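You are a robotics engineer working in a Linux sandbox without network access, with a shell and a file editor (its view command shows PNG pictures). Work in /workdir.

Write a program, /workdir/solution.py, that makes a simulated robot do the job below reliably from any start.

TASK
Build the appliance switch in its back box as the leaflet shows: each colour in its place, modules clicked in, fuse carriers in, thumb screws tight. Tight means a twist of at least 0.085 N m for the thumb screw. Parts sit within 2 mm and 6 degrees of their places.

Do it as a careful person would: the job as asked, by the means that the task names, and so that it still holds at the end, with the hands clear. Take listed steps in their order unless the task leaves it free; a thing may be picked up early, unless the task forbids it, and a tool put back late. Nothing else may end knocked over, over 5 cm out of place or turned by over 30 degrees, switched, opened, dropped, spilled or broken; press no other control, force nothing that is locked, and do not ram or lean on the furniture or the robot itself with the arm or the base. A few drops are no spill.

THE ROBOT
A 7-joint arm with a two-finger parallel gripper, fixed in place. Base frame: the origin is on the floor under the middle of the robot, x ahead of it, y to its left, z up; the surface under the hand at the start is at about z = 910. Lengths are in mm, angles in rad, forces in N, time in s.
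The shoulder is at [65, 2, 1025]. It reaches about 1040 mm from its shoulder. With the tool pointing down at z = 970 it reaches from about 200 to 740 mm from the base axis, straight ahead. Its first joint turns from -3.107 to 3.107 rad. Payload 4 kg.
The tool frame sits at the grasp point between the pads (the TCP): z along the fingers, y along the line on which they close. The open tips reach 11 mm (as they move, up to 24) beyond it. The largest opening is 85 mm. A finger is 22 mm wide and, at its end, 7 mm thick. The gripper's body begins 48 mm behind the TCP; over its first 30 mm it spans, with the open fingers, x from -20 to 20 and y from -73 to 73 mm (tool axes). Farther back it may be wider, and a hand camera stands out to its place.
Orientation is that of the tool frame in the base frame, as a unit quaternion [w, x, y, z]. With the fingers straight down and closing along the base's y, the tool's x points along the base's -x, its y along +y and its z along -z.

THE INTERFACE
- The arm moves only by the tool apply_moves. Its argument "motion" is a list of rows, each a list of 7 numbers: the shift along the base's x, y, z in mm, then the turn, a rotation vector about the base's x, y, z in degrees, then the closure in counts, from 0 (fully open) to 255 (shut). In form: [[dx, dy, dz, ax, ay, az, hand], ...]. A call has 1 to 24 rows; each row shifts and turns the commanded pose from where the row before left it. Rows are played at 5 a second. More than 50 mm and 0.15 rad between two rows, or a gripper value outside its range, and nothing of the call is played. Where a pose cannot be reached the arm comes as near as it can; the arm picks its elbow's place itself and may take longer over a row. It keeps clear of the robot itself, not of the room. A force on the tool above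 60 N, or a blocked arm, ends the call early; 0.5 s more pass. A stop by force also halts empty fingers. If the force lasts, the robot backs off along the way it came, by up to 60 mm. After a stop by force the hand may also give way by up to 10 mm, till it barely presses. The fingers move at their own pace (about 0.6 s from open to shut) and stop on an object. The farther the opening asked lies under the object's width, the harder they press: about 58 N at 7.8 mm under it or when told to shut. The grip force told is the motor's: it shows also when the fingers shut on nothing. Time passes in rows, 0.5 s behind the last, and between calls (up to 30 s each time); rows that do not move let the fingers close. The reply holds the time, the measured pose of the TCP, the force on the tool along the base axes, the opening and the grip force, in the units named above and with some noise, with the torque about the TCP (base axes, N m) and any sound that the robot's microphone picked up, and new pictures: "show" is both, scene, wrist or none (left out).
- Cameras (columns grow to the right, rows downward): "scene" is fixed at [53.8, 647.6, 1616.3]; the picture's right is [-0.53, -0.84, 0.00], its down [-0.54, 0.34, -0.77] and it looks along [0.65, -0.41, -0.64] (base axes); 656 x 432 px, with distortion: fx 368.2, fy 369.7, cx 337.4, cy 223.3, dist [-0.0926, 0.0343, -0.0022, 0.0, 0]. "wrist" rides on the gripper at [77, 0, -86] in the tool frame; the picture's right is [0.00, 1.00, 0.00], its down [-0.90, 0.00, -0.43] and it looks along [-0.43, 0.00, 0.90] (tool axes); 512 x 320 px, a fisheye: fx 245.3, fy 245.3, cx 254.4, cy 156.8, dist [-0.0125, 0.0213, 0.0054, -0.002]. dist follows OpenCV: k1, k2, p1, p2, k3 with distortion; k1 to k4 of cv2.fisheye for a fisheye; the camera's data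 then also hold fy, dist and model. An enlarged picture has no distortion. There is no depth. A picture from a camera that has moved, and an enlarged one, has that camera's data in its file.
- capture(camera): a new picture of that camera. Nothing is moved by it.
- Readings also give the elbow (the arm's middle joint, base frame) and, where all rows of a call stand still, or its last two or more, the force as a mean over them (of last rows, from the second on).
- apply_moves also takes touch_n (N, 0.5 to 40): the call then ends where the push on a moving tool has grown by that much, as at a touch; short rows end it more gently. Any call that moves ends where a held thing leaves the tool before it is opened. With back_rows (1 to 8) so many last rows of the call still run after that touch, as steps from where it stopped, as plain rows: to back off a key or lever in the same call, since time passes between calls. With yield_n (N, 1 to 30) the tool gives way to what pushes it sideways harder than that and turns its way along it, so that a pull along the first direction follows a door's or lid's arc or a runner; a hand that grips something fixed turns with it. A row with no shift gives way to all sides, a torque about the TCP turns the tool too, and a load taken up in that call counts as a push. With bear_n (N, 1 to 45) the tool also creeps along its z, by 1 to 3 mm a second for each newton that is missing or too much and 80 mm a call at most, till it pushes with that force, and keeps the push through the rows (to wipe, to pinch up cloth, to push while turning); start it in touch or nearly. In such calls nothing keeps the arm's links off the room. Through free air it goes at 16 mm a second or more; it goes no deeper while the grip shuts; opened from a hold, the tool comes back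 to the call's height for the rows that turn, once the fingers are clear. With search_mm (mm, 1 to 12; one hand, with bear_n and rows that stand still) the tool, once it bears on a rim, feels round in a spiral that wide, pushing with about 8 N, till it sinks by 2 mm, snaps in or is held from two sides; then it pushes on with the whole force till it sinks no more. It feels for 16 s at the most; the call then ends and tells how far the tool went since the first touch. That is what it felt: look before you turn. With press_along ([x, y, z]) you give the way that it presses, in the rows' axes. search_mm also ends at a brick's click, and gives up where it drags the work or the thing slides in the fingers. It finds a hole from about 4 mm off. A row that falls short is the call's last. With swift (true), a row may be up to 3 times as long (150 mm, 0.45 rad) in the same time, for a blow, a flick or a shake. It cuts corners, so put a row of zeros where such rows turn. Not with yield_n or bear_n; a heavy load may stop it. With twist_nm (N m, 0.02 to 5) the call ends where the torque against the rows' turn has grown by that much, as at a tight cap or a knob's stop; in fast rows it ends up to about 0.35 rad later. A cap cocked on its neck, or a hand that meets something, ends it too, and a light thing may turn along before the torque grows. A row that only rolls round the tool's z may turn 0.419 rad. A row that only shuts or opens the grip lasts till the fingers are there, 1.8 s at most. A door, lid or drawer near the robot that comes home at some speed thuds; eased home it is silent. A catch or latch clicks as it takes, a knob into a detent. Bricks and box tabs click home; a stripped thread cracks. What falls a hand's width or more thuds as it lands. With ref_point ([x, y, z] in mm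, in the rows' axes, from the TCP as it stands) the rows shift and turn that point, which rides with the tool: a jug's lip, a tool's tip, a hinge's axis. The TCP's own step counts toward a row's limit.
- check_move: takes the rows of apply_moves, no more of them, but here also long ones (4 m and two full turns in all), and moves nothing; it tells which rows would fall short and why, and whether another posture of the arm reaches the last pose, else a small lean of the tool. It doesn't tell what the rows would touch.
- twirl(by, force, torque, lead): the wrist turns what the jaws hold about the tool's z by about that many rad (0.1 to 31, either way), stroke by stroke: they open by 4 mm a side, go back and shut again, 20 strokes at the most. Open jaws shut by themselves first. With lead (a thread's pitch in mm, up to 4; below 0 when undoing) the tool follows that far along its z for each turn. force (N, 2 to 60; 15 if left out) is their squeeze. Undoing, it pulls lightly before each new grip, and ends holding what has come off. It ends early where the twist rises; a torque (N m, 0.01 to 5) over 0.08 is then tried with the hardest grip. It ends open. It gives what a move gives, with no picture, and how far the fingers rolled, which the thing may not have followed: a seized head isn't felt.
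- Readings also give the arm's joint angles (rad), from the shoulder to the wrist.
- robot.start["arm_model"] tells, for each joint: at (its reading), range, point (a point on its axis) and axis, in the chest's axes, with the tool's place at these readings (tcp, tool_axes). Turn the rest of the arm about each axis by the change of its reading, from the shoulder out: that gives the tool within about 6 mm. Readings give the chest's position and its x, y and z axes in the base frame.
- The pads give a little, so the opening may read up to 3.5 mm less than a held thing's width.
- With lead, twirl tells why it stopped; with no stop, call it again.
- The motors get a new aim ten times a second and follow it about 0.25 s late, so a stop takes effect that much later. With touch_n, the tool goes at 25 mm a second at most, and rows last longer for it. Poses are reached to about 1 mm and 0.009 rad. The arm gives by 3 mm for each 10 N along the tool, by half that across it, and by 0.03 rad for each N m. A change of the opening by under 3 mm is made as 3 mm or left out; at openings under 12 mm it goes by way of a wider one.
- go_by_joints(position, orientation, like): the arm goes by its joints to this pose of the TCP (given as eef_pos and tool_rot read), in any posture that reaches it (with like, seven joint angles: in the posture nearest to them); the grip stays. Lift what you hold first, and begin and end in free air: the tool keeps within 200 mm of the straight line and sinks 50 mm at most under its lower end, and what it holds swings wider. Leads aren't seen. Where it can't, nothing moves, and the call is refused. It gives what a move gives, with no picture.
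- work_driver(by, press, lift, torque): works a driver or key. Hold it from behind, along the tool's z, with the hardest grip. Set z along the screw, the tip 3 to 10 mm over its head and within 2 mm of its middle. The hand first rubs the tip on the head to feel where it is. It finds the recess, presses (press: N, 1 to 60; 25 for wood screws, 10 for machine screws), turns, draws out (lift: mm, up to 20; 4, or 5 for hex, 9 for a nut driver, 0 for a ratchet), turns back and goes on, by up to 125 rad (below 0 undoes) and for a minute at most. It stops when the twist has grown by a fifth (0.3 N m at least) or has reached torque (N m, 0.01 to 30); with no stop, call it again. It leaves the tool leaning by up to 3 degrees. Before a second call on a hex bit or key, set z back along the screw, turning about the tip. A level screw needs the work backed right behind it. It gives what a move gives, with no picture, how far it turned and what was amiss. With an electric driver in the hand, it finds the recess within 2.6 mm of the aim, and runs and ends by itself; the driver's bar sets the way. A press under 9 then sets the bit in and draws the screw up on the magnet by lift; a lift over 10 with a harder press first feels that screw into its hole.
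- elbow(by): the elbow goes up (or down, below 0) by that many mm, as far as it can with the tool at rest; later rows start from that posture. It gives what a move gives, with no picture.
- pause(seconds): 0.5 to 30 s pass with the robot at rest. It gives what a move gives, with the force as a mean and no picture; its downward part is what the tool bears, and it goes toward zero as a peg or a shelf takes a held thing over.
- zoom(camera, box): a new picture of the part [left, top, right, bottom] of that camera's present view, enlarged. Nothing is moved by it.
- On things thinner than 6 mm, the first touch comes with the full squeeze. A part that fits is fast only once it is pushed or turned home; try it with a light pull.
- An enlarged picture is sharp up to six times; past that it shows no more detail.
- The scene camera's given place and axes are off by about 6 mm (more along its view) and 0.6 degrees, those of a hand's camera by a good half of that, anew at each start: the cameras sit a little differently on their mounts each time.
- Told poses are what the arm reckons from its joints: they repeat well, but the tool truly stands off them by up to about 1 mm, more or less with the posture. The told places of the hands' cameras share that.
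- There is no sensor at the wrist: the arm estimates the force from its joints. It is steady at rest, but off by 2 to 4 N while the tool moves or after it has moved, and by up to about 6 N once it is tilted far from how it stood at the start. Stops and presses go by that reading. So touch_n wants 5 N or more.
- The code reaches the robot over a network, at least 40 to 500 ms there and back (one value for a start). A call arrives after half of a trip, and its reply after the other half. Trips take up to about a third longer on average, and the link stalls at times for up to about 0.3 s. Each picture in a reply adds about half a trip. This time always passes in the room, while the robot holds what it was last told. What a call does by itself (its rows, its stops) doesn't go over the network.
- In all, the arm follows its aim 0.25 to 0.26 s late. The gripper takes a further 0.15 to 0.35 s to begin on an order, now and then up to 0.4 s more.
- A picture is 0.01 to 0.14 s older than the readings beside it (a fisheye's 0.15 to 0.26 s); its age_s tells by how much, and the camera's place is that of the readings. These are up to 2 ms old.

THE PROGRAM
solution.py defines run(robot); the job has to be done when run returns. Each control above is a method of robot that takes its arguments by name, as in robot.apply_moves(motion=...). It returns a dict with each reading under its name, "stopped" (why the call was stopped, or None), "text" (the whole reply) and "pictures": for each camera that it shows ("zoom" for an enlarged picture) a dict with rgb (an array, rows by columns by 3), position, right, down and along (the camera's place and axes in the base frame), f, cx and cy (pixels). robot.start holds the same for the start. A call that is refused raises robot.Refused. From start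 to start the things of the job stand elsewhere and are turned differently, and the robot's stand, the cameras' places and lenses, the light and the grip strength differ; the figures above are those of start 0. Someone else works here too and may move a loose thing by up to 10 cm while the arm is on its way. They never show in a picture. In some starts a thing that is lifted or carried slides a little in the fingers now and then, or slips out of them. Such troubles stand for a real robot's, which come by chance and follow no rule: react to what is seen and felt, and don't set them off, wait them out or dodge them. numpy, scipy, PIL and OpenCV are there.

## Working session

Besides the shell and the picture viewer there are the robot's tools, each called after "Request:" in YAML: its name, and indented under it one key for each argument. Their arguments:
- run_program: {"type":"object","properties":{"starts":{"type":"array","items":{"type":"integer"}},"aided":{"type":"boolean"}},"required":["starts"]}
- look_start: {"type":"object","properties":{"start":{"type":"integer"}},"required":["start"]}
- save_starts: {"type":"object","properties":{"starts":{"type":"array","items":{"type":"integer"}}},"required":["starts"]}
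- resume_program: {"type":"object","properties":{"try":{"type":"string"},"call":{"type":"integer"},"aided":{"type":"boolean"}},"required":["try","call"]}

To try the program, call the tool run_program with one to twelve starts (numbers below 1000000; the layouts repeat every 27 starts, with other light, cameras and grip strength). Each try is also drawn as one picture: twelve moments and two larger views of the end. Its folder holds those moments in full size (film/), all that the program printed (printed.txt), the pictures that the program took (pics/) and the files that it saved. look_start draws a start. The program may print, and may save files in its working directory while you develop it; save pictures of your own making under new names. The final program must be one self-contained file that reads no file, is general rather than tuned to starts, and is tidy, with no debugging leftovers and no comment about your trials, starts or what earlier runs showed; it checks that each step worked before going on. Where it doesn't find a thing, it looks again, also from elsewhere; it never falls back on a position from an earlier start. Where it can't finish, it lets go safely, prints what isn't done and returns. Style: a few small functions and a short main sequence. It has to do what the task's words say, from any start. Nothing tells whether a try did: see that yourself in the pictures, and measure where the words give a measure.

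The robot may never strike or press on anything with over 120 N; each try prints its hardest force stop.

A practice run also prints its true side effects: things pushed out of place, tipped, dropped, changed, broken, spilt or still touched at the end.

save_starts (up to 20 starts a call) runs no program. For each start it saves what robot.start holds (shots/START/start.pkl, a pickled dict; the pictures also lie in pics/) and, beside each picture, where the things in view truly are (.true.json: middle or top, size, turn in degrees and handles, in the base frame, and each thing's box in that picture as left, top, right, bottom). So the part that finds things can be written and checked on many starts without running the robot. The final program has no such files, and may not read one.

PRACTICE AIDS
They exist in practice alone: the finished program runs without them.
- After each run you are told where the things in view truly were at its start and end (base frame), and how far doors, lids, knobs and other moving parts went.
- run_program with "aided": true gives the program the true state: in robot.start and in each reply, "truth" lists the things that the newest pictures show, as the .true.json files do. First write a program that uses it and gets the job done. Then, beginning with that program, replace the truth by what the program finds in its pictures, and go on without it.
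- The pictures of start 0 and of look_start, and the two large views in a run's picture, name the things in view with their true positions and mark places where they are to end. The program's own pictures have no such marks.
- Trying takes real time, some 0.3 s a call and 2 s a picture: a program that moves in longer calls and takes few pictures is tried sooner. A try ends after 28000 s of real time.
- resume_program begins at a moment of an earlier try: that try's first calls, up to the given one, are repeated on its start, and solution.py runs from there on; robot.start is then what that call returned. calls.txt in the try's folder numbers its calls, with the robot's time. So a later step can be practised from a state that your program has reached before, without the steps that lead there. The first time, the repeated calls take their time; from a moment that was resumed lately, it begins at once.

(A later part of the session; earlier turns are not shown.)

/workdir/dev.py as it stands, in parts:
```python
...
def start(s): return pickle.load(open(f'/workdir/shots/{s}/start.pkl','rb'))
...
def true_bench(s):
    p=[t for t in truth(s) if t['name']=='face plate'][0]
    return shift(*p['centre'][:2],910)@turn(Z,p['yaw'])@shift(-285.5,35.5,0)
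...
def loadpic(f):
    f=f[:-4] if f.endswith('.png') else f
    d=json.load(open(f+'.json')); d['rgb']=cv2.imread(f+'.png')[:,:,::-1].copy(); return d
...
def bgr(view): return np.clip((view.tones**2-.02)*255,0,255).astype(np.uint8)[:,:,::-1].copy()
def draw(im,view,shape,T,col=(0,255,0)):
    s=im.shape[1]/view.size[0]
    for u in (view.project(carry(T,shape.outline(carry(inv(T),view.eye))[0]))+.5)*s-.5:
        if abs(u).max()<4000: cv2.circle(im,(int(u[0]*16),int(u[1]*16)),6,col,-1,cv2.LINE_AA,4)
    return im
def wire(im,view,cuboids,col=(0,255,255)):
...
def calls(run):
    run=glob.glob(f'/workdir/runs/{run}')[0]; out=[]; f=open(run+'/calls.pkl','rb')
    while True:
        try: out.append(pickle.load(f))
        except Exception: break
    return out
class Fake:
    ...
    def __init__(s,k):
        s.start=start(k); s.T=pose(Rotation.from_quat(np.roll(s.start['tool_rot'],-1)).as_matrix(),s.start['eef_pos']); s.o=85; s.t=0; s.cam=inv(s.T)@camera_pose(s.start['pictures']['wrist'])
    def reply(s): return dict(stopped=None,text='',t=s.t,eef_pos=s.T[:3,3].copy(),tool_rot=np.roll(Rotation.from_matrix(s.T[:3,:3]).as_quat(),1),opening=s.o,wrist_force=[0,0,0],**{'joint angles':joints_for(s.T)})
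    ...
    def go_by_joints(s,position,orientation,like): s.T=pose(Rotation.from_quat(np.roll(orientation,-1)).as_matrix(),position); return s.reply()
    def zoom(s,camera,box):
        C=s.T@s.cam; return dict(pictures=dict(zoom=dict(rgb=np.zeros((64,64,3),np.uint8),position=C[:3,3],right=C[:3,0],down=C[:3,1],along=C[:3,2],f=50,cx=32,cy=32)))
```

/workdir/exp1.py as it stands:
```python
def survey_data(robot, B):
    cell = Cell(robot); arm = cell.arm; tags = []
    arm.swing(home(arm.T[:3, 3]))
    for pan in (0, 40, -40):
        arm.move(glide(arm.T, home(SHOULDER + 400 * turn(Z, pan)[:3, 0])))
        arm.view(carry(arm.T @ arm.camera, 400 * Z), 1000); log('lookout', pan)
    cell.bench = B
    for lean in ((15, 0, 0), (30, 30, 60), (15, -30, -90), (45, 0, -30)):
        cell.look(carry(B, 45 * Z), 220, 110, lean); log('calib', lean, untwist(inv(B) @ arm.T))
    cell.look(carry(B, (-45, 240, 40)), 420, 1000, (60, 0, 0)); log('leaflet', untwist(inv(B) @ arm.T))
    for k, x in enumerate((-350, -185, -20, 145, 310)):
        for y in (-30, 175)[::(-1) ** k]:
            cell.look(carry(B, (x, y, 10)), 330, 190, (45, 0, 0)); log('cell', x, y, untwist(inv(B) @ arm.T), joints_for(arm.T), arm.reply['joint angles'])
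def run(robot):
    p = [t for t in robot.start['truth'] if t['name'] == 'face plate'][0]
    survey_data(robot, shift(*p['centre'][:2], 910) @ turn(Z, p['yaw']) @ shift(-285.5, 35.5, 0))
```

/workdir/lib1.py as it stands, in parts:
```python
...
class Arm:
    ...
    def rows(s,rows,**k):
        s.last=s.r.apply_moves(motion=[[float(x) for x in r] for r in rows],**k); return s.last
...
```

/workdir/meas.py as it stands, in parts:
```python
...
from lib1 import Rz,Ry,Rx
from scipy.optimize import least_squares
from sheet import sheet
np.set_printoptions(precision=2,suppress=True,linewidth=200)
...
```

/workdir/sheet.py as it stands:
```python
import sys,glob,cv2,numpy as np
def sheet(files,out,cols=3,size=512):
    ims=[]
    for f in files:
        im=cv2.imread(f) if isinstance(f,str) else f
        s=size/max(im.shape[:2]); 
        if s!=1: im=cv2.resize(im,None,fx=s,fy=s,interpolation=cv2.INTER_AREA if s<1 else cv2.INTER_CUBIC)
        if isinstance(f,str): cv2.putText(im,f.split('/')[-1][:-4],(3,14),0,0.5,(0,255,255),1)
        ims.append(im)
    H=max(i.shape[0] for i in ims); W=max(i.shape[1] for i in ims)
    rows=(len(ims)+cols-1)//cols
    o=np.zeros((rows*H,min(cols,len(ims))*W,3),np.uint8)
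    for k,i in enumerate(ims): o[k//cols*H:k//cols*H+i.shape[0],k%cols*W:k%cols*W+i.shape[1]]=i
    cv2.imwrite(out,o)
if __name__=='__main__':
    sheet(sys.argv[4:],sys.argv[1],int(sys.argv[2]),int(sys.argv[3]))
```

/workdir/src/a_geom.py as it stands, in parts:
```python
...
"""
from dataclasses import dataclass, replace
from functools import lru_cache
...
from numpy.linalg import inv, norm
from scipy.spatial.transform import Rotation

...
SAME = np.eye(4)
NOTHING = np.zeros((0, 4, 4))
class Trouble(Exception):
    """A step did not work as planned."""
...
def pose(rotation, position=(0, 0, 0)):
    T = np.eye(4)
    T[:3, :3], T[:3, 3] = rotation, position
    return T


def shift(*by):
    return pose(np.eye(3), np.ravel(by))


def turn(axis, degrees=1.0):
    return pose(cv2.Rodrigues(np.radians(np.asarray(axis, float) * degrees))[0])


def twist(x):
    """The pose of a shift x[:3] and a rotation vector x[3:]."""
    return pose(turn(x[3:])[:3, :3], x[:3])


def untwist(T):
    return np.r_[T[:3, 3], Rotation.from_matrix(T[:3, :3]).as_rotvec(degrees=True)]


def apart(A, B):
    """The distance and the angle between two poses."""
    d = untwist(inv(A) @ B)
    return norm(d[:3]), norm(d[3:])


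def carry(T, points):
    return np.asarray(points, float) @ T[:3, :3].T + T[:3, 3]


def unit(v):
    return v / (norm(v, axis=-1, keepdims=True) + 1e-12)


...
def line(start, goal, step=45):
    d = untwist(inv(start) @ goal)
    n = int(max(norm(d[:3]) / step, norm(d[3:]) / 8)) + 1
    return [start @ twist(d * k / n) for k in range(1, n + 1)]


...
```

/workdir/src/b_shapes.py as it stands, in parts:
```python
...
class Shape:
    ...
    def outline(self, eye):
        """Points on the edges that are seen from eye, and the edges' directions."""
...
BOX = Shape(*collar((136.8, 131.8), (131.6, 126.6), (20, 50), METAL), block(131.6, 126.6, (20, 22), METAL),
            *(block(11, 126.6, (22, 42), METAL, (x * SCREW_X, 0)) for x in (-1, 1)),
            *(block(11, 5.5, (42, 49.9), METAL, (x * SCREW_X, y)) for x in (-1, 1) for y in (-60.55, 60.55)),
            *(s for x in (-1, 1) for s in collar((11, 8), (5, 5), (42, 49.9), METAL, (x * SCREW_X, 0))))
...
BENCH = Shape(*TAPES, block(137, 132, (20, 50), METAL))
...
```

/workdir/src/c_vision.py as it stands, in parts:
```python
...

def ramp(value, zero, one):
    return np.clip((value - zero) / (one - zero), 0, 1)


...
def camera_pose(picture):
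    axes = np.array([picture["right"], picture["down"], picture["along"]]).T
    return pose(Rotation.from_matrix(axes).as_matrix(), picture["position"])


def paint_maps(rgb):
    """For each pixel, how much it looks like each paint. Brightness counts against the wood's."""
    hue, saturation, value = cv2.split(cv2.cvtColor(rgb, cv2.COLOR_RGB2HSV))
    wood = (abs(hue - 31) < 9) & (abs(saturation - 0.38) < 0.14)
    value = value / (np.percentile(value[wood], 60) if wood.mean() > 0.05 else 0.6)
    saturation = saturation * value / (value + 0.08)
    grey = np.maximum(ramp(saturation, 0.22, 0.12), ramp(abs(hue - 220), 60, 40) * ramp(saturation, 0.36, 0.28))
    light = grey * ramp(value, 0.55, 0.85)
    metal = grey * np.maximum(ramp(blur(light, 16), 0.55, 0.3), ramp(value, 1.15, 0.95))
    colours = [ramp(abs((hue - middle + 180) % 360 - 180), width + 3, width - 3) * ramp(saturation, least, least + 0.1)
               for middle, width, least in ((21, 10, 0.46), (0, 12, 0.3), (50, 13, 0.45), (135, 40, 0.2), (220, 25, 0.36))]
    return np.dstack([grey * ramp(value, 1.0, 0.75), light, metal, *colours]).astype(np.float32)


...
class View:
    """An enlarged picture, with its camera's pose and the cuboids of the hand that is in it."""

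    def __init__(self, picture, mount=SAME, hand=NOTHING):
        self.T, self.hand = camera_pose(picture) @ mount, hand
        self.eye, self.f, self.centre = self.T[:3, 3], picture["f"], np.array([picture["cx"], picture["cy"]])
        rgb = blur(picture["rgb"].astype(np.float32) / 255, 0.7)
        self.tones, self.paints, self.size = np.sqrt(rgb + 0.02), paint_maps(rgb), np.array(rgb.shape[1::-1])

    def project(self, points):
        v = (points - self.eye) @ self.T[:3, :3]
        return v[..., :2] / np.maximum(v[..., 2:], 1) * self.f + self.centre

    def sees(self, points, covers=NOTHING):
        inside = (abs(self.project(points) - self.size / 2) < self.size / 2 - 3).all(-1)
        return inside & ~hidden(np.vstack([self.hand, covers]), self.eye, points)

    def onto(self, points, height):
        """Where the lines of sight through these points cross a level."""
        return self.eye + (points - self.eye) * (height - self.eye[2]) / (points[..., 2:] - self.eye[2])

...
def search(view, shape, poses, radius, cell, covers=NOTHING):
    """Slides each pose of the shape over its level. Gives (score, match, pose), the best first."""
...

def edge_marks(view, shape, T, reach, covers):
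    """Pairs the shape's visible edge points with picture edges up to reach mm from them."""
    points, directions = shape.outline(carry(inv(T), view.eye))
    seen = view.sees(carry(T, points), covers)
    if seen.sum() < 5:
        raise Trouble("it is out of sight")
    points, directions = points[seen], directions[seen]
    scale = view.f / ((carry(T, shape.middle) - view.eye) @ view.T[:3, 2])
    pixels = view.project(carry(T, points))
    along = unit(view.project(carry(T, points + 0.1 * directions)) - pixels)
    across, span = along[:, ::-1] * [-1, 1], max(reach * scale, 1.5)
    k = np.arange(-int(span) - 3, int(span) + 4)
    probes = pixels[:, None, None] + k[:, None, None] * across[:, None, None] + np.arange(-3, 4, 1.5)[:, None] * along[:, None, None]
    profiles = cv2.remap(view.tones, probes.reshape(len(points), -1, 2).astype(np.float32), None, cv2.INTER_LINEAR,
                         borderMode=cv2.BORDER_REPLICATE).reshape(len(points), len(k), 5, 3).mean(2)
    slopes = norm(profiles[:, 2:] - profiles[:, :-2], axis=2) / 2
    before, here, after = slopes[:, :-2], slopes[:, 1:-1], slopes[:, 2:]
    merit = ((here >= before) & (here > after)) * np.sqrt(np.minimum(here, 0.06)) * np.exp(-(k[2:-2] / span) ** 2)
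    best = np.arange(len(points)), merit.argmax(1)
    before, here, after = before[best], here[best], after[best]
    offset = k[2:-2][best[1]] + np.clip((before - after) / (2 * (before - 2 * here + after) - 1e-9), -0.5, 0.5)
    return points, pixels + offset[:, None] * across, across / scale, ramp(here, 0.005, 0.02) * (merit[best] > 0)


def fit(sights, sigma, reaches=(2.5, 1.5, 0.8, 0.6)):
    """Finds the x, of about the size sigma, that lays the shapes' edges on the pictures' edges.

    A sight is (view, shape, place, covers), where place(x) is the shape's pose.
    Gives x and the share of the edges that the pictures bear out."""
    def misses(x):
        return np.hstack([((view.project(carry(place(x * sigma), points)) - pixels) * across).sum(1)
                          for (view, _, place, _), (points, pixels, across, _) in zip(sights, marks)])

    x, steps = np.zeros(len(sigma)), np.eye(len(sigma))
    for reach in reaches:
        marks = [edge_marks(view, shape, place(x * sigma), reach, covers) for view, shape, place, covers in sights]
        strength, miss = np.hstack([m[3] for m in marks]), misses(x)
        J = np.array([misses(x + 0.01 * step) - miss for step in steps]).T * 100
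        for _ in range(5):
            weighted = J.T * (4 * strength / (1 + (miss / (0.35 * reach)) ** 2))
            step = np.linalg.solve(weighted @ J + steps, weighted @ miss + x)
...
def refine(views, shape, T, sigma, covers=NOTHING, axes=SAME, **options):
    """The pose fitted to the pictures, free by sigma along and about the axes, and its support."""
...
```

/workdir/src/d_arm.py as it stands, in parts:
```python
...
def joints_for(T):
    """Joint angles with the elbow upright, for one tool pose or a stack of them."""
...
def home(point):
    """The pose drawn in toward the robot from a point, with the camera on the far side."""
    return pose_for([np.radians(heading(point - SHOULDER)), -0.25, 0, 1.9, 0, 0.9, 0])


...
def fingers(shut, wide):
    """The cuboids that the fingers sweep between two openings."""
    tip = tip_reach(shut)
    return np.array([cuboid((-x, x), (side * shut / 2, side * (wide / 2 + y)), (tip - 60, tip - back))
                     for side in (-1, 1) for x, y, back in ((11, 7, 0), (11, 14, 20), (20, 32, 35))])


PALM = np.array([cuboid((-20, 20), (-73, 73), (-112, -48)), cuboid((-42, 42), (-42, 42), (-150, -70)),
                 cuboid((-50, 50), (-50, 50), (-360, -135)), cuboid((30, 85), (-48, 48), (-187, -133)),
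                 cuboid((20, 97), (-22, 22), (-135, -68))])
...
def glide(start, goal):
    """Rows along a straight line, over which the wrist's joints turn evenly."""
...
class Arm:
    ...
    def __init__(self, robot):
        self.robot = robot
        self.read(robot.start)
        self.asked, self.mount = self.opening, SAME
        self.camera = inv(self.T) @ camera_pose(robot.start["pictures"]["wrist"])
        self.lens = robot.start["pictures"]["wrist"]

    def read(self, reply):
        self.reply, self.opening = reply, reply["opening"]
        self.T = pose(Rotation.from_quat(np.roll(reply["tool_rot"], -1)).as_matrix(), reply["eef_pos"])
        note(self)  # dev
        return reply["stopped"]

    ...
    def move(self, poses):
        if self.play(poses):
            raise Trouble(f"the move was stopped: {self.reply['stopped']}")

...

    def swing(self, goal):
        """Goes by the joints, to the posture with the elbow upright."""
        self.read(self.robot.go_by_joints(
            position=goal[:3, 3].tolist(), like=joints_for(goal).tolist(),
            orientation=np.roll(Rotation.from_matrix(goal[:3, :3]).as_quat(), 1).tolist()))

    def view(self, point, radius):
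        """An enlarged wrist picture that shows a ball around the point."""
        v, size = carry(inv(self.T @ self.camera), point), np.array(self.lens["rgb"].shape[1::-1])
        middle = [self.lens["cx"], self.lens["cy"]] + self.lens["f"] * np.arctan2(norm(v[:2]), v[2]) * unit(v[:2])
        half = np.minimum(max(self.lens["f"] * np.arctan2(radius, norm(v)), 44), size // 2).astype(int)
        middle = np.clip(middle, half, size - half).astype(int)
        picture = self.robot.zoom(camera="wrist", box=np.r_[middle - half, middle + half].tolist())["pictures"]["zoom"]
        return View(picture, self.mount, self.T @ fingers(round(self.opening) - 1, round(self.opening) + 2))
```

```bash
cd /workdir
python3 sheet.py v/a.png 6 290 runs/015_start8/pics/*zoom.png; grep -v '   \.' runs/015_start8/log.txt | cut -c1-200 | tail -14
```

```text
[13 28s] calib (15, -30, -90) [-73.5  -22.2  129.9    4.72 148.83  19.55]
[15 31s] calib (45, 0, -30) [  -7.7   -42.6   151.2   -80.67 -139.    -37.28]
[17 33s] leaflet [-108.5    42.4   272.4   -97.47  -89.01  -64.62]
[19 36s] cell -350 -30 [-321.3   -68.7   226.8   -69.17 -135.56  -18.94] [0.62 0.2  0.   1.47 0.   0.94 0.  ] [0.962, 0.206, 0.435, 1.482, -0.143, 0.951, 0.12]
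[21 38s] cell -350 175 [-303.9    82.6   207.3   -73.26 -118.12  -29.98] [ 0.47  0.37  0.    1.46  0.01  0.53 -0.02] [0.777, 0.382, 0.456, 1.471, -0.375, 0.562, 0.281]
[23 40s] cell -185 175 [-158.1    74.8   207.3   -85.41 -111.16  -35.09] [ 0.26  0.23  0.    1.66 -0.01  0.47  0.01] [0.654, 0.241, 0.51, 1.67, -0.346, 0.492, 0.295]
[25 43s] cell -185 -30 [-147.8  -126.    206.2   -79.09 -115.    -33.24] [ 0.37 -0.23  0.    2.13  0.02  0.46 -0.01] [0.754, -0.257, 0.293, 2.135, 0.283, 0.482, -0.271]
[27 44s] cell -20 -30 [ -14.3  -133.4   206.5   -98.26 -102.61  -40.22] [ 0.02 -0.33  0.    2.18 -0.05  0.5   0.06] [0.543, -0.367, 0.337, 2.19, 0.403, 0.545, -0.398]
[29 46s] cell -20 175 [ -16.2    73.1   206.7   -99.42 -102.26  -41.25] [ 0.03  0.18  0.    1.72  0.02  0.46 -0.02] [0.522, 0.194, 0.599, 1.735, -0.314, 0.476, 0.274]
[31 47s] cell 145 175 [ 124.2    72.6   206.8  -111.9   -91.31  -46.6 ] [-0.21  0.21 -0.    1.69 -0.02  0.45  0.02] [0.291, 0.225, 0.63, 1.709, -0.4, 0.485, 0.349]
[33 49s] cell 145 -30 [ 115.8  -129.4   207.1  -116.98  -87.07  -48.78] [-0.28 -0.27 -0.    2.15  0.03  0.48 -0.04] [0.25, -0.311, 0.37, 2.157, 0.436, 0.527, -0.436]
[35 51s] cell 310 -30 [ 284.2   -71.2   226.5  -141.05  -77.66  -37.36] [-0.57  0.15 -0.    1.54 -0.01  0.93  0.01] [0.171, 0.187, 0.92, 1.557, -0.272, 0.962, 0.234]
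[37 54s] cell 310 175 [ 269.1    79.4   207.   -123.93  -80.55  -51.18] [-0.42  0.33 -0.    1.52  0.01  0.51 -0.  ] [0.065, 0.368, 0.698, 1.539, -0.546, 0.576, 0.435]
[37 54s] end, cpu 3.1
```

View /workdir/v/a.png

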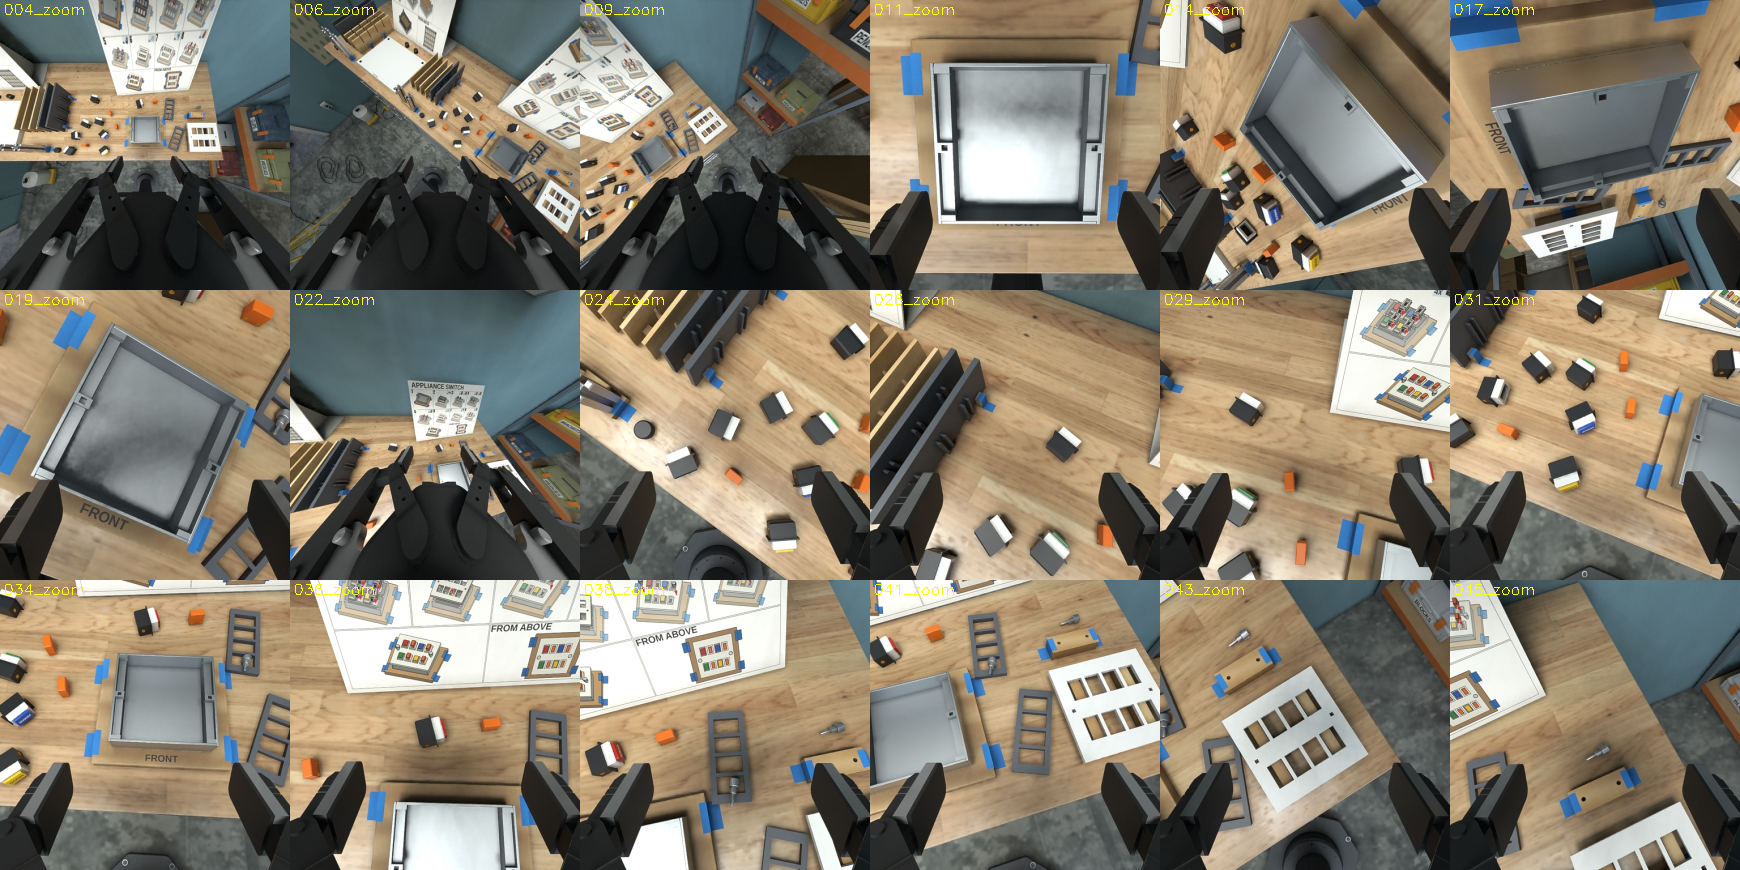

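```bash
cd /workdir; python3 - <<'E'
s=open('src/d_arm.py').read()
s=s.replace("self.asked, self.mount = self.opening, SAME","self.asked, self.mount = min(self.opening, 85), SAME")
s=s.replace('''        return View(picture, self.mount, self.T @ fingers(round(self.opening) - 1, round(self.opening) + 2))''','''        hand = np.vstack([fingers(round(self.opening) - 1, round(self.opening) + 2), PALM[:2]])
        return View(picture, self.mount, self.T @ hand)''')
a=s.index("    def swing(self, goal):"); b=s.index("    def view(self")
s=s[:a]+'''    def unwind(self):
        """Spins the hand to the middle of its range and draws it in."""
        self.move(line(self.T, self.T @ turn(Z, np.degrees(self.reply["joint angles"][6]))))
        self.move(glide(self.T, home(self.T[:3, 3])))

    def straighten(self):
        """Brings the elbow upright again where it has drifted aside. To be done in free air."""
        upright = joints_for(self.T)
        if abs(self.reply["joint angles"] - upright).max() > 0.6:
            with suppress(self.robot.Refused):
                self.read(self.robot.go_by_joints(
                    position=self.reply["eef_pos"], orientation=self.reply["tool_rot"], like=upright.tolist()))

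'''+s[b:]
s=s.replace('''        half = np.minimum(max(self.lens["f"] * np.arctan2(radius, norm(v)), 44), size // 2).astype(int)
''','''        half = int(np.clip(self.lens["f"] * np.arctan2(radius, norm(v)), 44, size.min() / 2))
''')
open('src/d_arm.py','w').write(s)
s=open('src/a_geom.py').read()
s=s.replace("from dataclasses","from contextlib import suppress\nfrom dataclasses")
open('src/a_geom.py','w').write(s)
s=open('src/c_vision.py').read()
s=s.replace('''    wood = (abs(hue - 31) < 9) & (abs(saturation - 0.38) < 0.14)
    value = value / (np.percentile(value[wood], 60) if wood.mean() > 0.05 else 0.6)
''','''    wood = (abs(hue - 31) < 9) & (abs(saturation - 0.35) < 0.14)
    if wood.mean() > 0.05:
        hue, value = hue - np.median(hue[wood]) + 31, value / np.percentile(value[wood], 60)
    else:
        value = value / 0.6
''')
open('src/c_vision.py','w').write(s)
E
cat >> dev.py <<'E'
def tool(r): return pose(Rotation.from_quat(np.roll(r['tool_rot'],-1)).as_matrix(),r['eef_pos'])
def views(run,mount=SAME):
    """[(call number, picture, hand, truth)] of a run"""
    C=calls(run); fs=sorted(glob.glob(f'/workdir/runs/{run}/pics/*zoom.png')); out=[]
    for n,name,kw,r in C:
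        if 'eef_pos' in r: T,o=tool(r),round(r['opening'])
        if name=='zoom': out.append((n,loadpic(fs[len(out)]),T@np.vstack([fingers(o-1,o+2),PALM[:2]]),r.get('truth')))
    return out
E
cat > /tmp/t3.py <<'E'
from dev import *
ims=[]
for s in (0,2,8,11):
    V=views(f'015_start{s}'); B=true_bench(s)
    for n,p,h,_ in V[:3]:
        v=View(p,SAME,h); t=time.time()
        m=v.onto(v.eye+v.T[:3,2]-.3*v.T[:3,1],910)
        r=search(v,BENCH,[shift(m)@turn(Z,a) for a in range(-150,-29,5)],350,4)
        print(s,round(time.time()-t,1),[(round(a),round(float(b),2),untwist(inv(B)@T)[[0,1,5]].round()) for a,b,T in r[:1]], [(round(a),round(float(b),2)) for a,b,T in r if apart(T,B)[0]>60][:1])
    vs=[View(p,SAME,h) for n,p,h,_ in V[3:7]]
    B0=B@twist([2,-2,0,0,0,1])
    for v in vs:
        T,sup=refine([v],BOX,B0,[3,3,3,.1,.1,2],reaches=(4,2.5,1.5,.8,.6)); print('   single',untwist(inv(B)@T),round(sup,2))
    x,sup=fit([(v,BOX,lambda x,v=v: v.T@inv(v.T@twist(x[:6]))@B@twist(x[6:]),NOTHING) for v in vs],np.array([2,2,2,.4,.4,.4,3,3,2,.05,.05,2]),reaches=(3,2,1.5,.8,.6))
    print('  all',x,round(sup,2))
    if s in(0,8):
        for n,p,h,_ in V[3:7]:
            v=View(p,twist(x[:6]),h); ims.append(wire(draw(bgr(v),v,BOX,B@twist(x[6:])),v,h))
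sheet(ims,'v/a.png',4,512)
E
python3 /tmp/t3.py
```

```text
0 0.1 [(18302, 0.52, array([453., 174.,   0.]))] [(18302, 0.52)]
0 0.1 [(18520, 0.55, array([-357., -257.,  -50.]))] [(18520, 0.55)]
0 0.1 [(19082, 0.57, array([477., -39.,   0.]))] [(19082, 0.57)]
   single [ 1.83 -1.98 -0.68  0.03  0.    0.27] 0.36
   single [ 3.56 -1.07 -2.04 -0.06 -0.12  1.47] 0.3
   single [ 1.87 -0.97  0.14 -0.09 -0.09  0.98] 0.25
   single [ 0.04 -1.55  0.38 -0.03 -0.03  0.26] 0.37
  all [-1.21  2.55 -1.81 -0.14  0.03  0.66  1.07 -1.26  2.33  0.02 -0.   -0.5 ] 0.34
2 0.2 [(17536, 0.5, array([454., 134.,   0.]))] [(17536, 0.5)]
2 0.2 [(18442, 0.55, array([14., -2.,  0.]))] [(18219, 0.54)]
2 0.2 [(18126, 0.54, array([ 401., -241.,   50.]))] [(18126, 0.54)]
   single [ 0.21 -2.36 -0.43 -0.13  0.05  0.19] 0.5
   single [ 0.15 -1.41  1.63 -0.02  0.38  0.05] 0.63
   single [ 0.42 -2.98  0.87 -0.15 -0.16 -0.25] 0.57
   single [ 0.77 -3.4  -0.93 -0.08 -0.12  0.07] 0.59
  all [-1.9   3.09 -0.79  0.75  0.51  0.21 -0.17 -1.49  1.32 -0.05  0.04 -0.25] 0.45
8 0.1 [(22005, 0.62, array([2., 1., 0.]))] [(14957, 0.42)]
8 0.2 [(19047, 0.57, array([-243., -290.,  -50.]))] [(19047, 0.57)]
8 0.2 [(19000, 0.57, array([ 241., -290.,   50.]))] [(19000, 0.57)]
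   single [ 3.14 -0.74 -0.4   0.01 -0.01  1.42] 0.3
   single [ 0.79 -1.51 -3.75  0.03  0.1  -0.08] 0.61
   single [-4.42 -1.69  2.3   0.02  0.4   0.44] 0.44
   single [3.37 0.45 3.63 0.05 0.1  0.56] 0.49
  all [ 0.83 -2.08  1.49 -0.45 -0.81  0.45 -0.66  1.04 -1.53  0.02 -0.   -0.48] 0.44
11 0.2 [(19172, 0.54, array([7., 1., 0.]))] [(11641, 0.34)]
11 0.2 [(18133, 0.54, array([-246., -286.,  -50.]))] [(18133, 0.54)]
11 0.2 [(18961, 0.57, array([ 250., -282.,   55.]))] [(18961, 0.57)]
   single [ 3.36 -1.41  1.42  0.02 -0.01 -0.49] 0.55
   single [ 3.99 -3.88 -0.48 -0.08 -0.15 -0.06] 0.55
   single [-3.8  -0.12  1.92  0.07  0.27  0.59] 0.44
   single [ 2.47 -0.36  1.13  0.03 -0.05 -0.36] 0.6
  all [ 0.28 -2.08  1.78 -0.35 -0.67  0.55 -1.17 -0.64 -1.47 -0.03 -0.02 -0.99] 0.44
```

View /workdir/v/a.png

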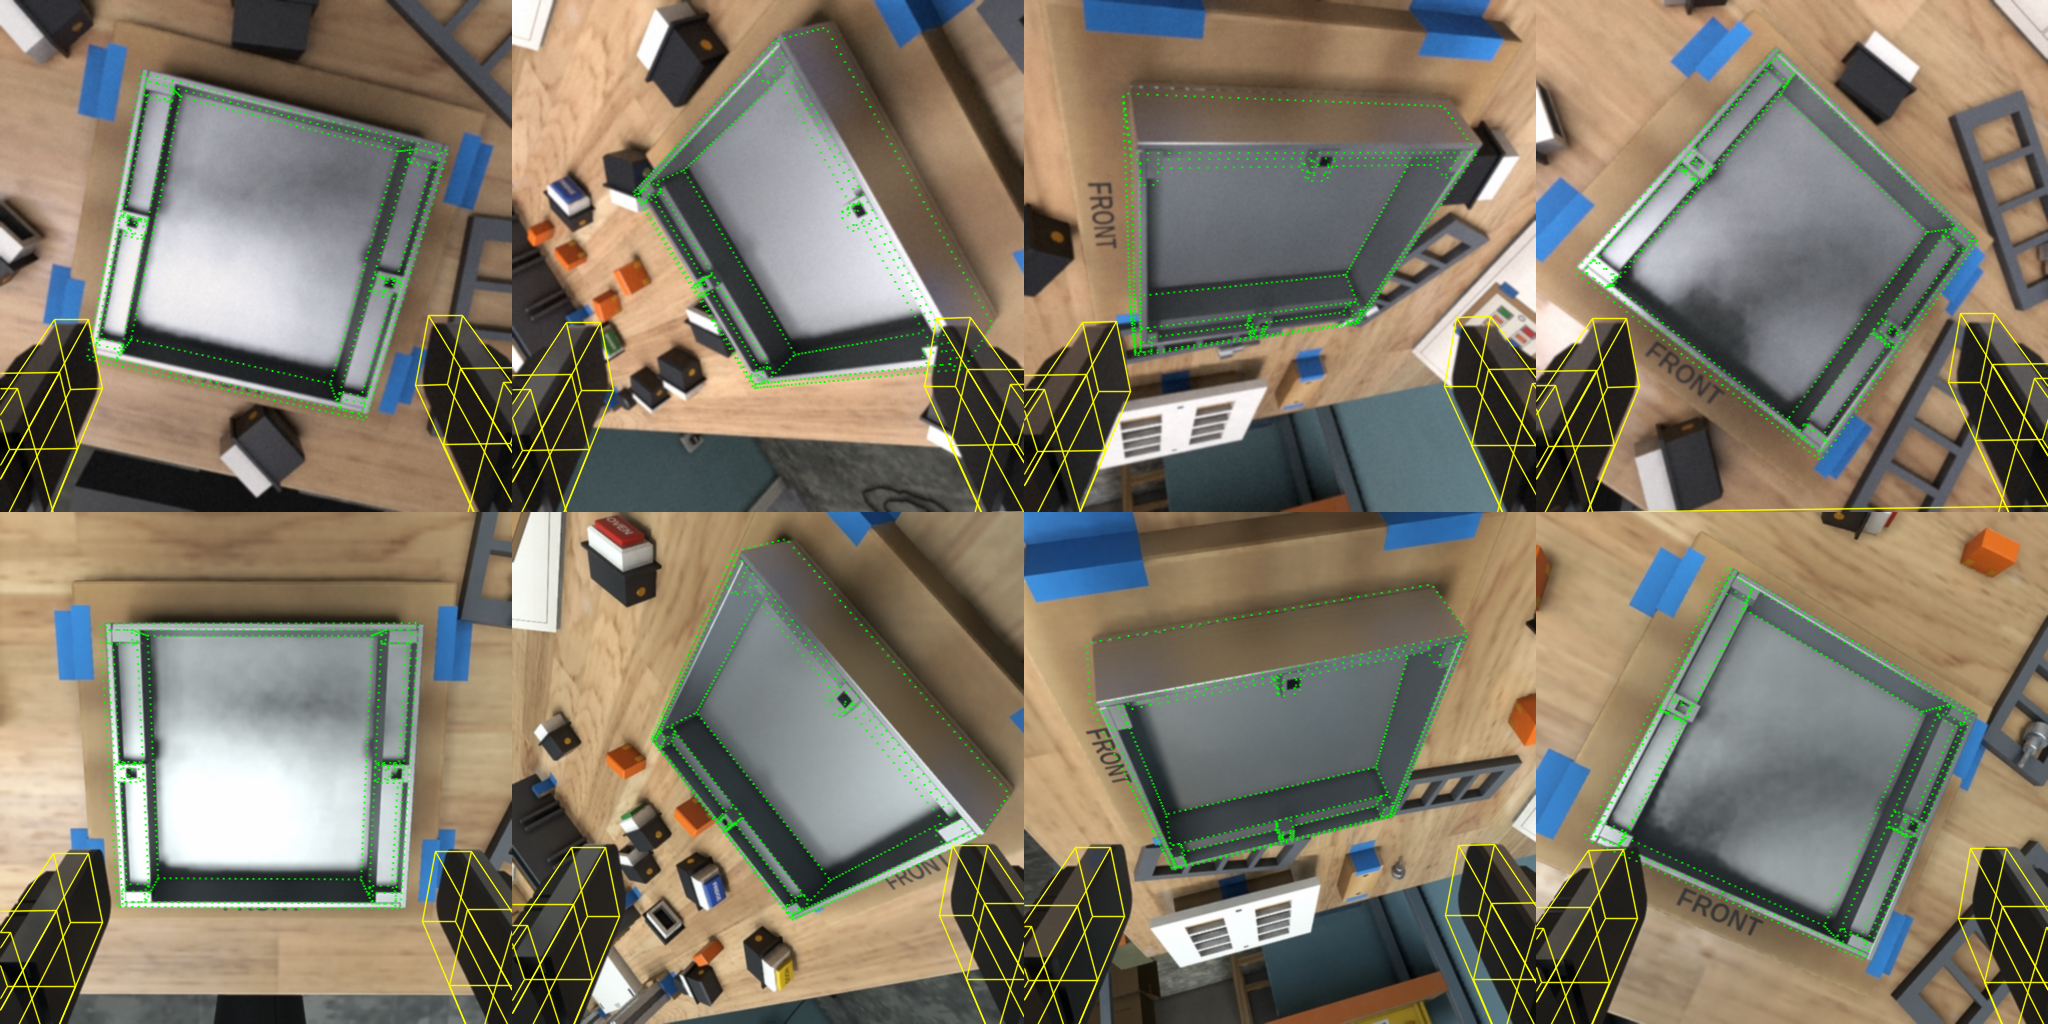

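```bash
cd /workdir; cat > /tmp/t4.py <<'E'
from dev import *
for s in (0,8,11):
    C=calls(f'015_start{s}'); cam=inv(tool(C[0][3]))@camera_pose(C[0][3]['pictures']['wrist']); out=[]
    for n,name,kw,r in C:
        if 'eef_pos' in r: T=tool(r); t=r['t']
        if name=='zoom': p=r['pictures']['zoom']; out.append((round(apart(T@cam,camera_pose(p))[0],2),round(apart(T@cam,camera_pose(p))[1],2),p.get('age_s')))
    print(s,[tuple(map(float,o[:2])) for o in out[:9]],out[0][2],p.keys(), r['text'][:200])
E
python3 /tmp/t4.py
```

```text
0 [(1.77, 0.16), (1.65, 0.12), (1.14, 0.08), (1.6, 0.19), (2.14, 0.26), (1.34, 0.08), (1.4, 0.09), (1.22, 0.17), (1.84, 0.15)] 0.232 dict_keys(['position', 'right', 'down', 'along', 'f', 'cx', 'cy', 'age_s']) 1.62 times; it has an f, cx and cy of its own
8 [(1.64, 0.05), (1.51, 0.05), (1.53, 0.05), (1.68, 0.04), (1.38, 0.15), (1.3, 0.05), (1.94, 0.09), (1.35, 0.16), (1.71, 0.08)] 0.226 dict_keys(['position', 'right', 'down', 'along', 'f', 'cx', 'cy', 'age_s']) 1.62 times; it has an f, cx and cy of its own
11 [(2.4, 0.2), (2.01, 0.26), (2.62, 0.14), (2.04, 0.26), (2.23, 0.24), (1.73, 0.22), (1.98, 0.29), (2.03, 0.27), (1.89, 0.32)] 0.181 dict_keys(['position', 'right', 'down', 'along', 'f', 'cx', 'cy', 'age_s']) 1.62 times; it has an f, cx and cy of its own
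```

```bash
cd /workdir; cat > /tmp/t4.py <<'E'
from dev import *
for s in (8,11):
    C=calls(f'015_start{s}'); cam=inv(tool(C[0][3]))@camera_pose(C[0][3]['pictures']['wrist']); print(untwist(cam))
    for n,name,kw,r in C[:21]:
        if 'eef_pos' in r: T0=T if n else None; T=tool(r); t=r['t']; rows=kw.get('motion')
        if name=='zoom': p=r['pictures']['zoom']; print(n,untwist(camera_pose(p)@inv(cam)@inv(T))[3:],(camera_pose(p)@inv(cam)-T)[:3,3],'tool',untwist(inv(T)@camera_pose(p)@inv(cam))[:3],'last row',np.array(rows[-1][:6]).round())
E
python3 /tmp/t4.py
```

```text
[ 76.    -0.7  -85.6  -20.01 -19.97  88.38]
3 [ 0.05 -0.    0.  ] [ 1.12 -1.01  0.48] tool [1.2  1.   0.23] last row [ 13. -43.  -0.   0.   0.  -7.]
5 [-0.02  0.04 -0.  ] [ 1.14 -0.71  0.57] tool [ 0.66  1.28 -0.24] last row [-15.  41.  -0.  -0.  -0.   7.]
7 [-0.01  0.   -0.05] [ 0.52 -1.28  0.68] tool [1.4  0.63 0.12] last row [ -0. -45.  -0.   0.  -0.  -7.]
9 [-0.   -0.02  0.04] [ 1.26 -1.17  0.19] tool [1.26 1.18 0.13] last row [ 27.  31. -10.   0.   2.   5.]
11 [ 0.07 -0.11 -0.09] [ 0.32 -1.08 -0.63] tool [1.1  0.68 0.07] last row [-3. -8. -4.  5. -1. -6.]
13 [ 0.04 -0.03 -0.02] [ 1.11  0.59 -0.39] tool [0.84 0.98 0.28] last row [ 1.  7.  0. -4. -1.  6.]
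15 [0.05 0.06 0.05] [ 1.5  -0.81  0.67] tool [1.02 1.51 0.17] last row [-2. -6.  2.  4. -3. -5.]
17 [0.03 0.05 0.15] [ 0.8  -0.52  0.77] tool [1.05 0.48 0.41] last row [11. 13. 15.  4. -7. -1.]
19 [ 0.01  0.06 -0.06] [ 1.22 -0.89  0.54] tool [ 0.67  1.43 -0.23] last row [-12.  24.  -5.   2.   2.   7.]
[ 77.6    0.63 -85.7  -20.13 -19.96  88.47]
3 [ 0.11 -0.11  0.12] [-1.63  1.63 -0.52] tool [-1.65 -1.63 -0.47] last row [  5. -42.   0.   0.   0.  -6.]
5 [ 0.23 -0.06  0.11] [-1.84  0.42 -0.43] tool [-1.19 -1.5  -0.29] last row [-15.  41.  -0.  -0.  -0.   7.]
7 [ 0.01 -0.13  0.04] [-1.21  2.06 -0.75] tool [-2.28 -0.81 -0.63] last row [  0. -45.   0.   0.  -0.  -7.]
9 [ 0.23 -0.11  0.03] [-1.59  1.27 -0.51] tool [-1.67 -1.27  0.07] last row [ 27.  31. -10.   0.   2.   5.]
11 [ 0.07 -0.23 -0.  ] [-1.18  1.71  0.61] tool [-2.13 -0.4  -0.11] last row [-3. -8. -3.  5. -1. -6.]
13 [0.18 0.12 0.03] [-1.65  0.56 -0.02] tool [ 0.27 -1.6  -0.64] last row [ 1.  7.  0. -4. -1.  6.]
15 [ 0.22 -0.1   0.16] [-1.45  1.09 -0.82] tool [-0.89 -1.78 -0.01] last row [-2. -6.  2.  4. -3. -5.]
17 [ 0.1  -0.19  0.16] [-1.09  1.49 -0.59] tool [-1.01 -1.35 -0.95] last row [11. 13. 15.  4. -7. -1.]
19 [ 0.26 -0.07  0.16] [-1.61  0.98 -0.4 ] tool [-0.83 -1.74 -0.01] last row [-13.  23.  -5.   2.   2.   7.]
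```

```bash
cd /workdir
python3 - <<'E'
s=open('src/c_vision.py').read()
a=s.index("def edge_marks")
s=s[:a]+'''def edge_marks(view, shape, T, reach, covers):
    """The shape's visible edge points, the picture's direction across each (in mm a pixel), and for
    each of the SHIFTS across it the offset and the strength of the nearest edge of the picture."""
    points, directions = shape.outline(carry(inv(T), view.eye))
    seen = view.sees(carry(T, points), covers)
    points, directions = points[seen], directions[seen]
    if len(points) < 5:
        raise Trouble("it is out of sight")
    scale = view.f / ((carry(T, shape.middle) - view.eye) @ view.T[:3, 2])
    pixels = view.project(carry(T, points))
    along = unit(view.project(carry(T, points + 0.1 * directions)) - pixels)
    across, k = along[:, ::-1] * [-1, 1], np.arange(-int(reach * scale) - 4, int(reach * scale) + 5)
    probes = pixels[:, None, None] + k[:, None, None] * across[:, None, None] + np.arange(-3, 4, 1.5)[:, None] * along[:, None, None]
    profiles = cv2.remap(view.tones, probes.reshape(len(points), -1, 2).astype(np.float32), None, cv2.INTER_LINEAR,
                         borderMode=cv2.BORDER_REPLICATE).reshape(len(points), len(k), 5, 3).mean(2)
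    slopes = norm(profiles[:, 2:] - profiles[:, :-2], axis=2) / 2
    before, here, after = slopes[:, :-2], slopes[:, 1:-1], slopes[:, 2:]
    peak = (here >= before) & (here > after) & (here > 0.007)
    offsets = (k[2:-2] + np.clip((before - after) / (2 * (before - 2 * here + after) - 1e-9), -0.5, 0.5)) / scale
    strengths = peak * ramp(here, 0.004, 0.03) ** 0.5
    distances = abs(offsets[:, None] - reach * SHIFTS[:, None]) + 0.3 * (1 - strengths[:, None]) + 99 * ~peak[:, None]
    nearest = np.arange(len(points))[:, None], distances.argmin(2)
    return points, across / scale, offsets[nearest], strengths[nearest]


def fit(view, shape, place, sigma, covers=NOTHING):
    """Finds the x, of about the size sigma, for which the pose place(x) lays the shape's edges on
    the picture's edges. Gives that pose and the share of the edges that the picture bears out."""
    best, steps = np.zeros(len(sigma)), np.eye(len(sigma))
    for starts, reach in ((150, 2.5 * max(sigma[:3]) + 1), (20, 2), (1, 1)):
        points, across, offsets, strengths = edge_marks(view, shape, place(best * sigma), reach, covers)
        pixels = [view.project(carry(place(x * sigma), points)) for x in (best, *(best + 0.01 * steps))]
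        J = ((pixels[1:] - pixels[0]) * across).sum(-1).T * 100
        x = best + np.random.default_rng(0).normal(size=(starts, len(sigma))) * (np.arange(starts)[:, None] / 150) ** 0.5
        for tolerance in np.geomspace(0.3 * reach + 0.2, 0.45, 8):
            moved = (x - best) @ J.T
            nearest = np.arange(len(points)), np.searchsorted(SHIFTS[:-1] * reach, moved)
            miss = offsets[nearest] - moved
            weights = strengths[nearest] / (1 + (miss / tolerance) ** 2) ** 2
            weighted = 3 * weights[:, None] * J.T
            x += np.linalg.solve(weighted @ J + steps, weighted @ miss[..., None] - x[..., None])[..., 0]
        winner = (weights.sum(1) - (x ** 2).sum(1)).argmax()
        best = x[winner]
    return place(best * sigma), weights[winner].mean()


def refine(view, shape, T, sigma, covers=NOTHING, axes=SAME):
    """The pose fitted to the picture, free by sigma along and about the axes, and its support."""
    pivot = pose(axes[:3, :3], carry(T, shape.middle))
    rest = inv(pivot) @ T
    return fit(view, shape, lambda x: pivot @ twist(x) @ rest, np.array(sigma, float), covers)
'''
s=s.replace("def ramp(","SHIFTS = np.linspace(-1, 1, 41)\n\n\ndef ramp(")
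s=s.replace('''    def __init__(self, picture, mount=SAME, hand=NOTHING):
        self.T, self.hand = camera_pose(picture) @ mount, hand
''','''    def __init__(self, picture, T, hand):
        self.T, self.hand = T, hand
''')
open('src/c_vision.py','w').write(s)
s=open('src/d_arm.py').read()
s=s.replace("self.asked, self.mount = min(self.opening, 85), SAME\n        self.camera = inv(self.T) @ camera_pose(robot.start[\"pictures\"][\"wrist\"])\n        self.lens = robot.start[\"pictures\"][\"wrist\"]","self.asked, self.lens = min(self.opening, 85), robot.start[\"pictures\"][\"wrist\"]\n        self.camera = inv(self.T) @ camera_pose(self.lens)")
s=s.replace("View(picture, self.mount, self.T @ hand)","View(picture, self.T @ self.camera, self.T @ hand)")
open('src/d_arm.py','w').write(s)
s=open('src/a_geom.py').read()
s=s.replace("from scipy.spatial","from scipy.optimize import least_squares\nfrom scipy.spatial")
open('src/a_geom.py','w').write(s)
s=open('dev.py').read()
a=s.index("def views(")
s=s[:a]+'''def views(run,mount=SAME,only=None):
    """[View with .n .truth .tool] of a run"""
    C=calls(run); fs=sorted(glob.glob(f'/workdir/runs/{run}/pics/*zoom.png')); out=[]; k=0
    cam=inv(tool(C[0][3]))@camera_pose(C[0][3]['pictures']['wrist'])@mount
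    for n,name,kw,r in C:
        if 'eef_pos' in r: T,o=tool(r),round(r['opening'])
        if name=='zoom':
            if only is None or only(k,n):
                v=View(loadpic(fs[k]),T@cam,T@np.vstack([fingers(o-1,o+2),PALM[:2]])); v.n,v.truth,v.tool,v.o=n,r.get('truth'),T,o; out.append(v)
            k+=1
    return out
'''
open('dev.py','w').write(s)
E
cat > /tmp/t3.py <<'E'
from dev import *
def hand_eye(views, shape, T):
    found=[refine(v,shape,T,[3,3,3,.3,.3,.7]) for v in views]
    corners=carry(shape.cuboids[0],[[0,0,0]]); corners=np.array([[x,y,50] for x in(-65,65) for y in(-65,65)])
    sigma=np.array([3,3,3,.4,.4,.4,5,5,3,.01,.01,2])
    def misses(x): return np.hstack([x/sigma]+[(v.project(carry(v.T@inv(v.T@twist(x[:6]))@T@twist(x[6:]),corners))-v.project(carry(F,corners))).ravel()*2 for v,(F,_) in zip(views,found)])
    r=least_squares(misses,0*sigma,loss='soft_l1')
    print('   sup',np.array([s for _,s in found]),'res px',abs(r.fun[12:]).reshape(len(views),-1).max(1)/2)
    return r.x,found
ims=[]
for s in (0,2,8,11):
    B=true_bench(s); vs=views(f'015_start{s}',only=lambda k,n:3<=k<7); t=time.time()
    x,found=hand_eye(vs,BOX,B); print(s,x,round(time.time()-t,1))
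    if s in(0,8):
        for v,(F,_) in zip(vs,found): ims.append(draw(bgr(v),v,BOX,F)[:470])
sheet(ims,'v/a.png',4,512)
E
python3 /tmp/t3.py
```

```text
   sup [0.44 0.53 0.48 0.46] res px [1.09 6.39 2.13 1.72]
0 [-1.54  1.12  0.63 -0.19 -0.16  0.49  0.1   0.3  -1.65 -0.    0.   -0.33] 0.5
   sup [0.46 0.55 0.46 0.49] res px [1.3  1.24 0.84 2.3 ]
2 [ 0.17  0.93  1.49  0.44  0.13  0.13  0.98 -0.19 -1.    0.    0.   -0.18] 0.5
   sup [0.47 0.57 0.52 0.55] res px [1.46 1.58 0.63 1.84]
8 [-3.09  0.84  0.35  0.35  0.02  0.08  0.06  0.11 -1.5  -0.    0.   -0.12] 0.5
   sup [0.47 0.55 0.53 0.52] res px [1.26 1.03 0.64 1.05]
11 [-2.74  1.24  2.89  0.23 -0.37 -0.33  0.72 -0.81 -1.51 -0.    0.   -0.33] 0.6
```

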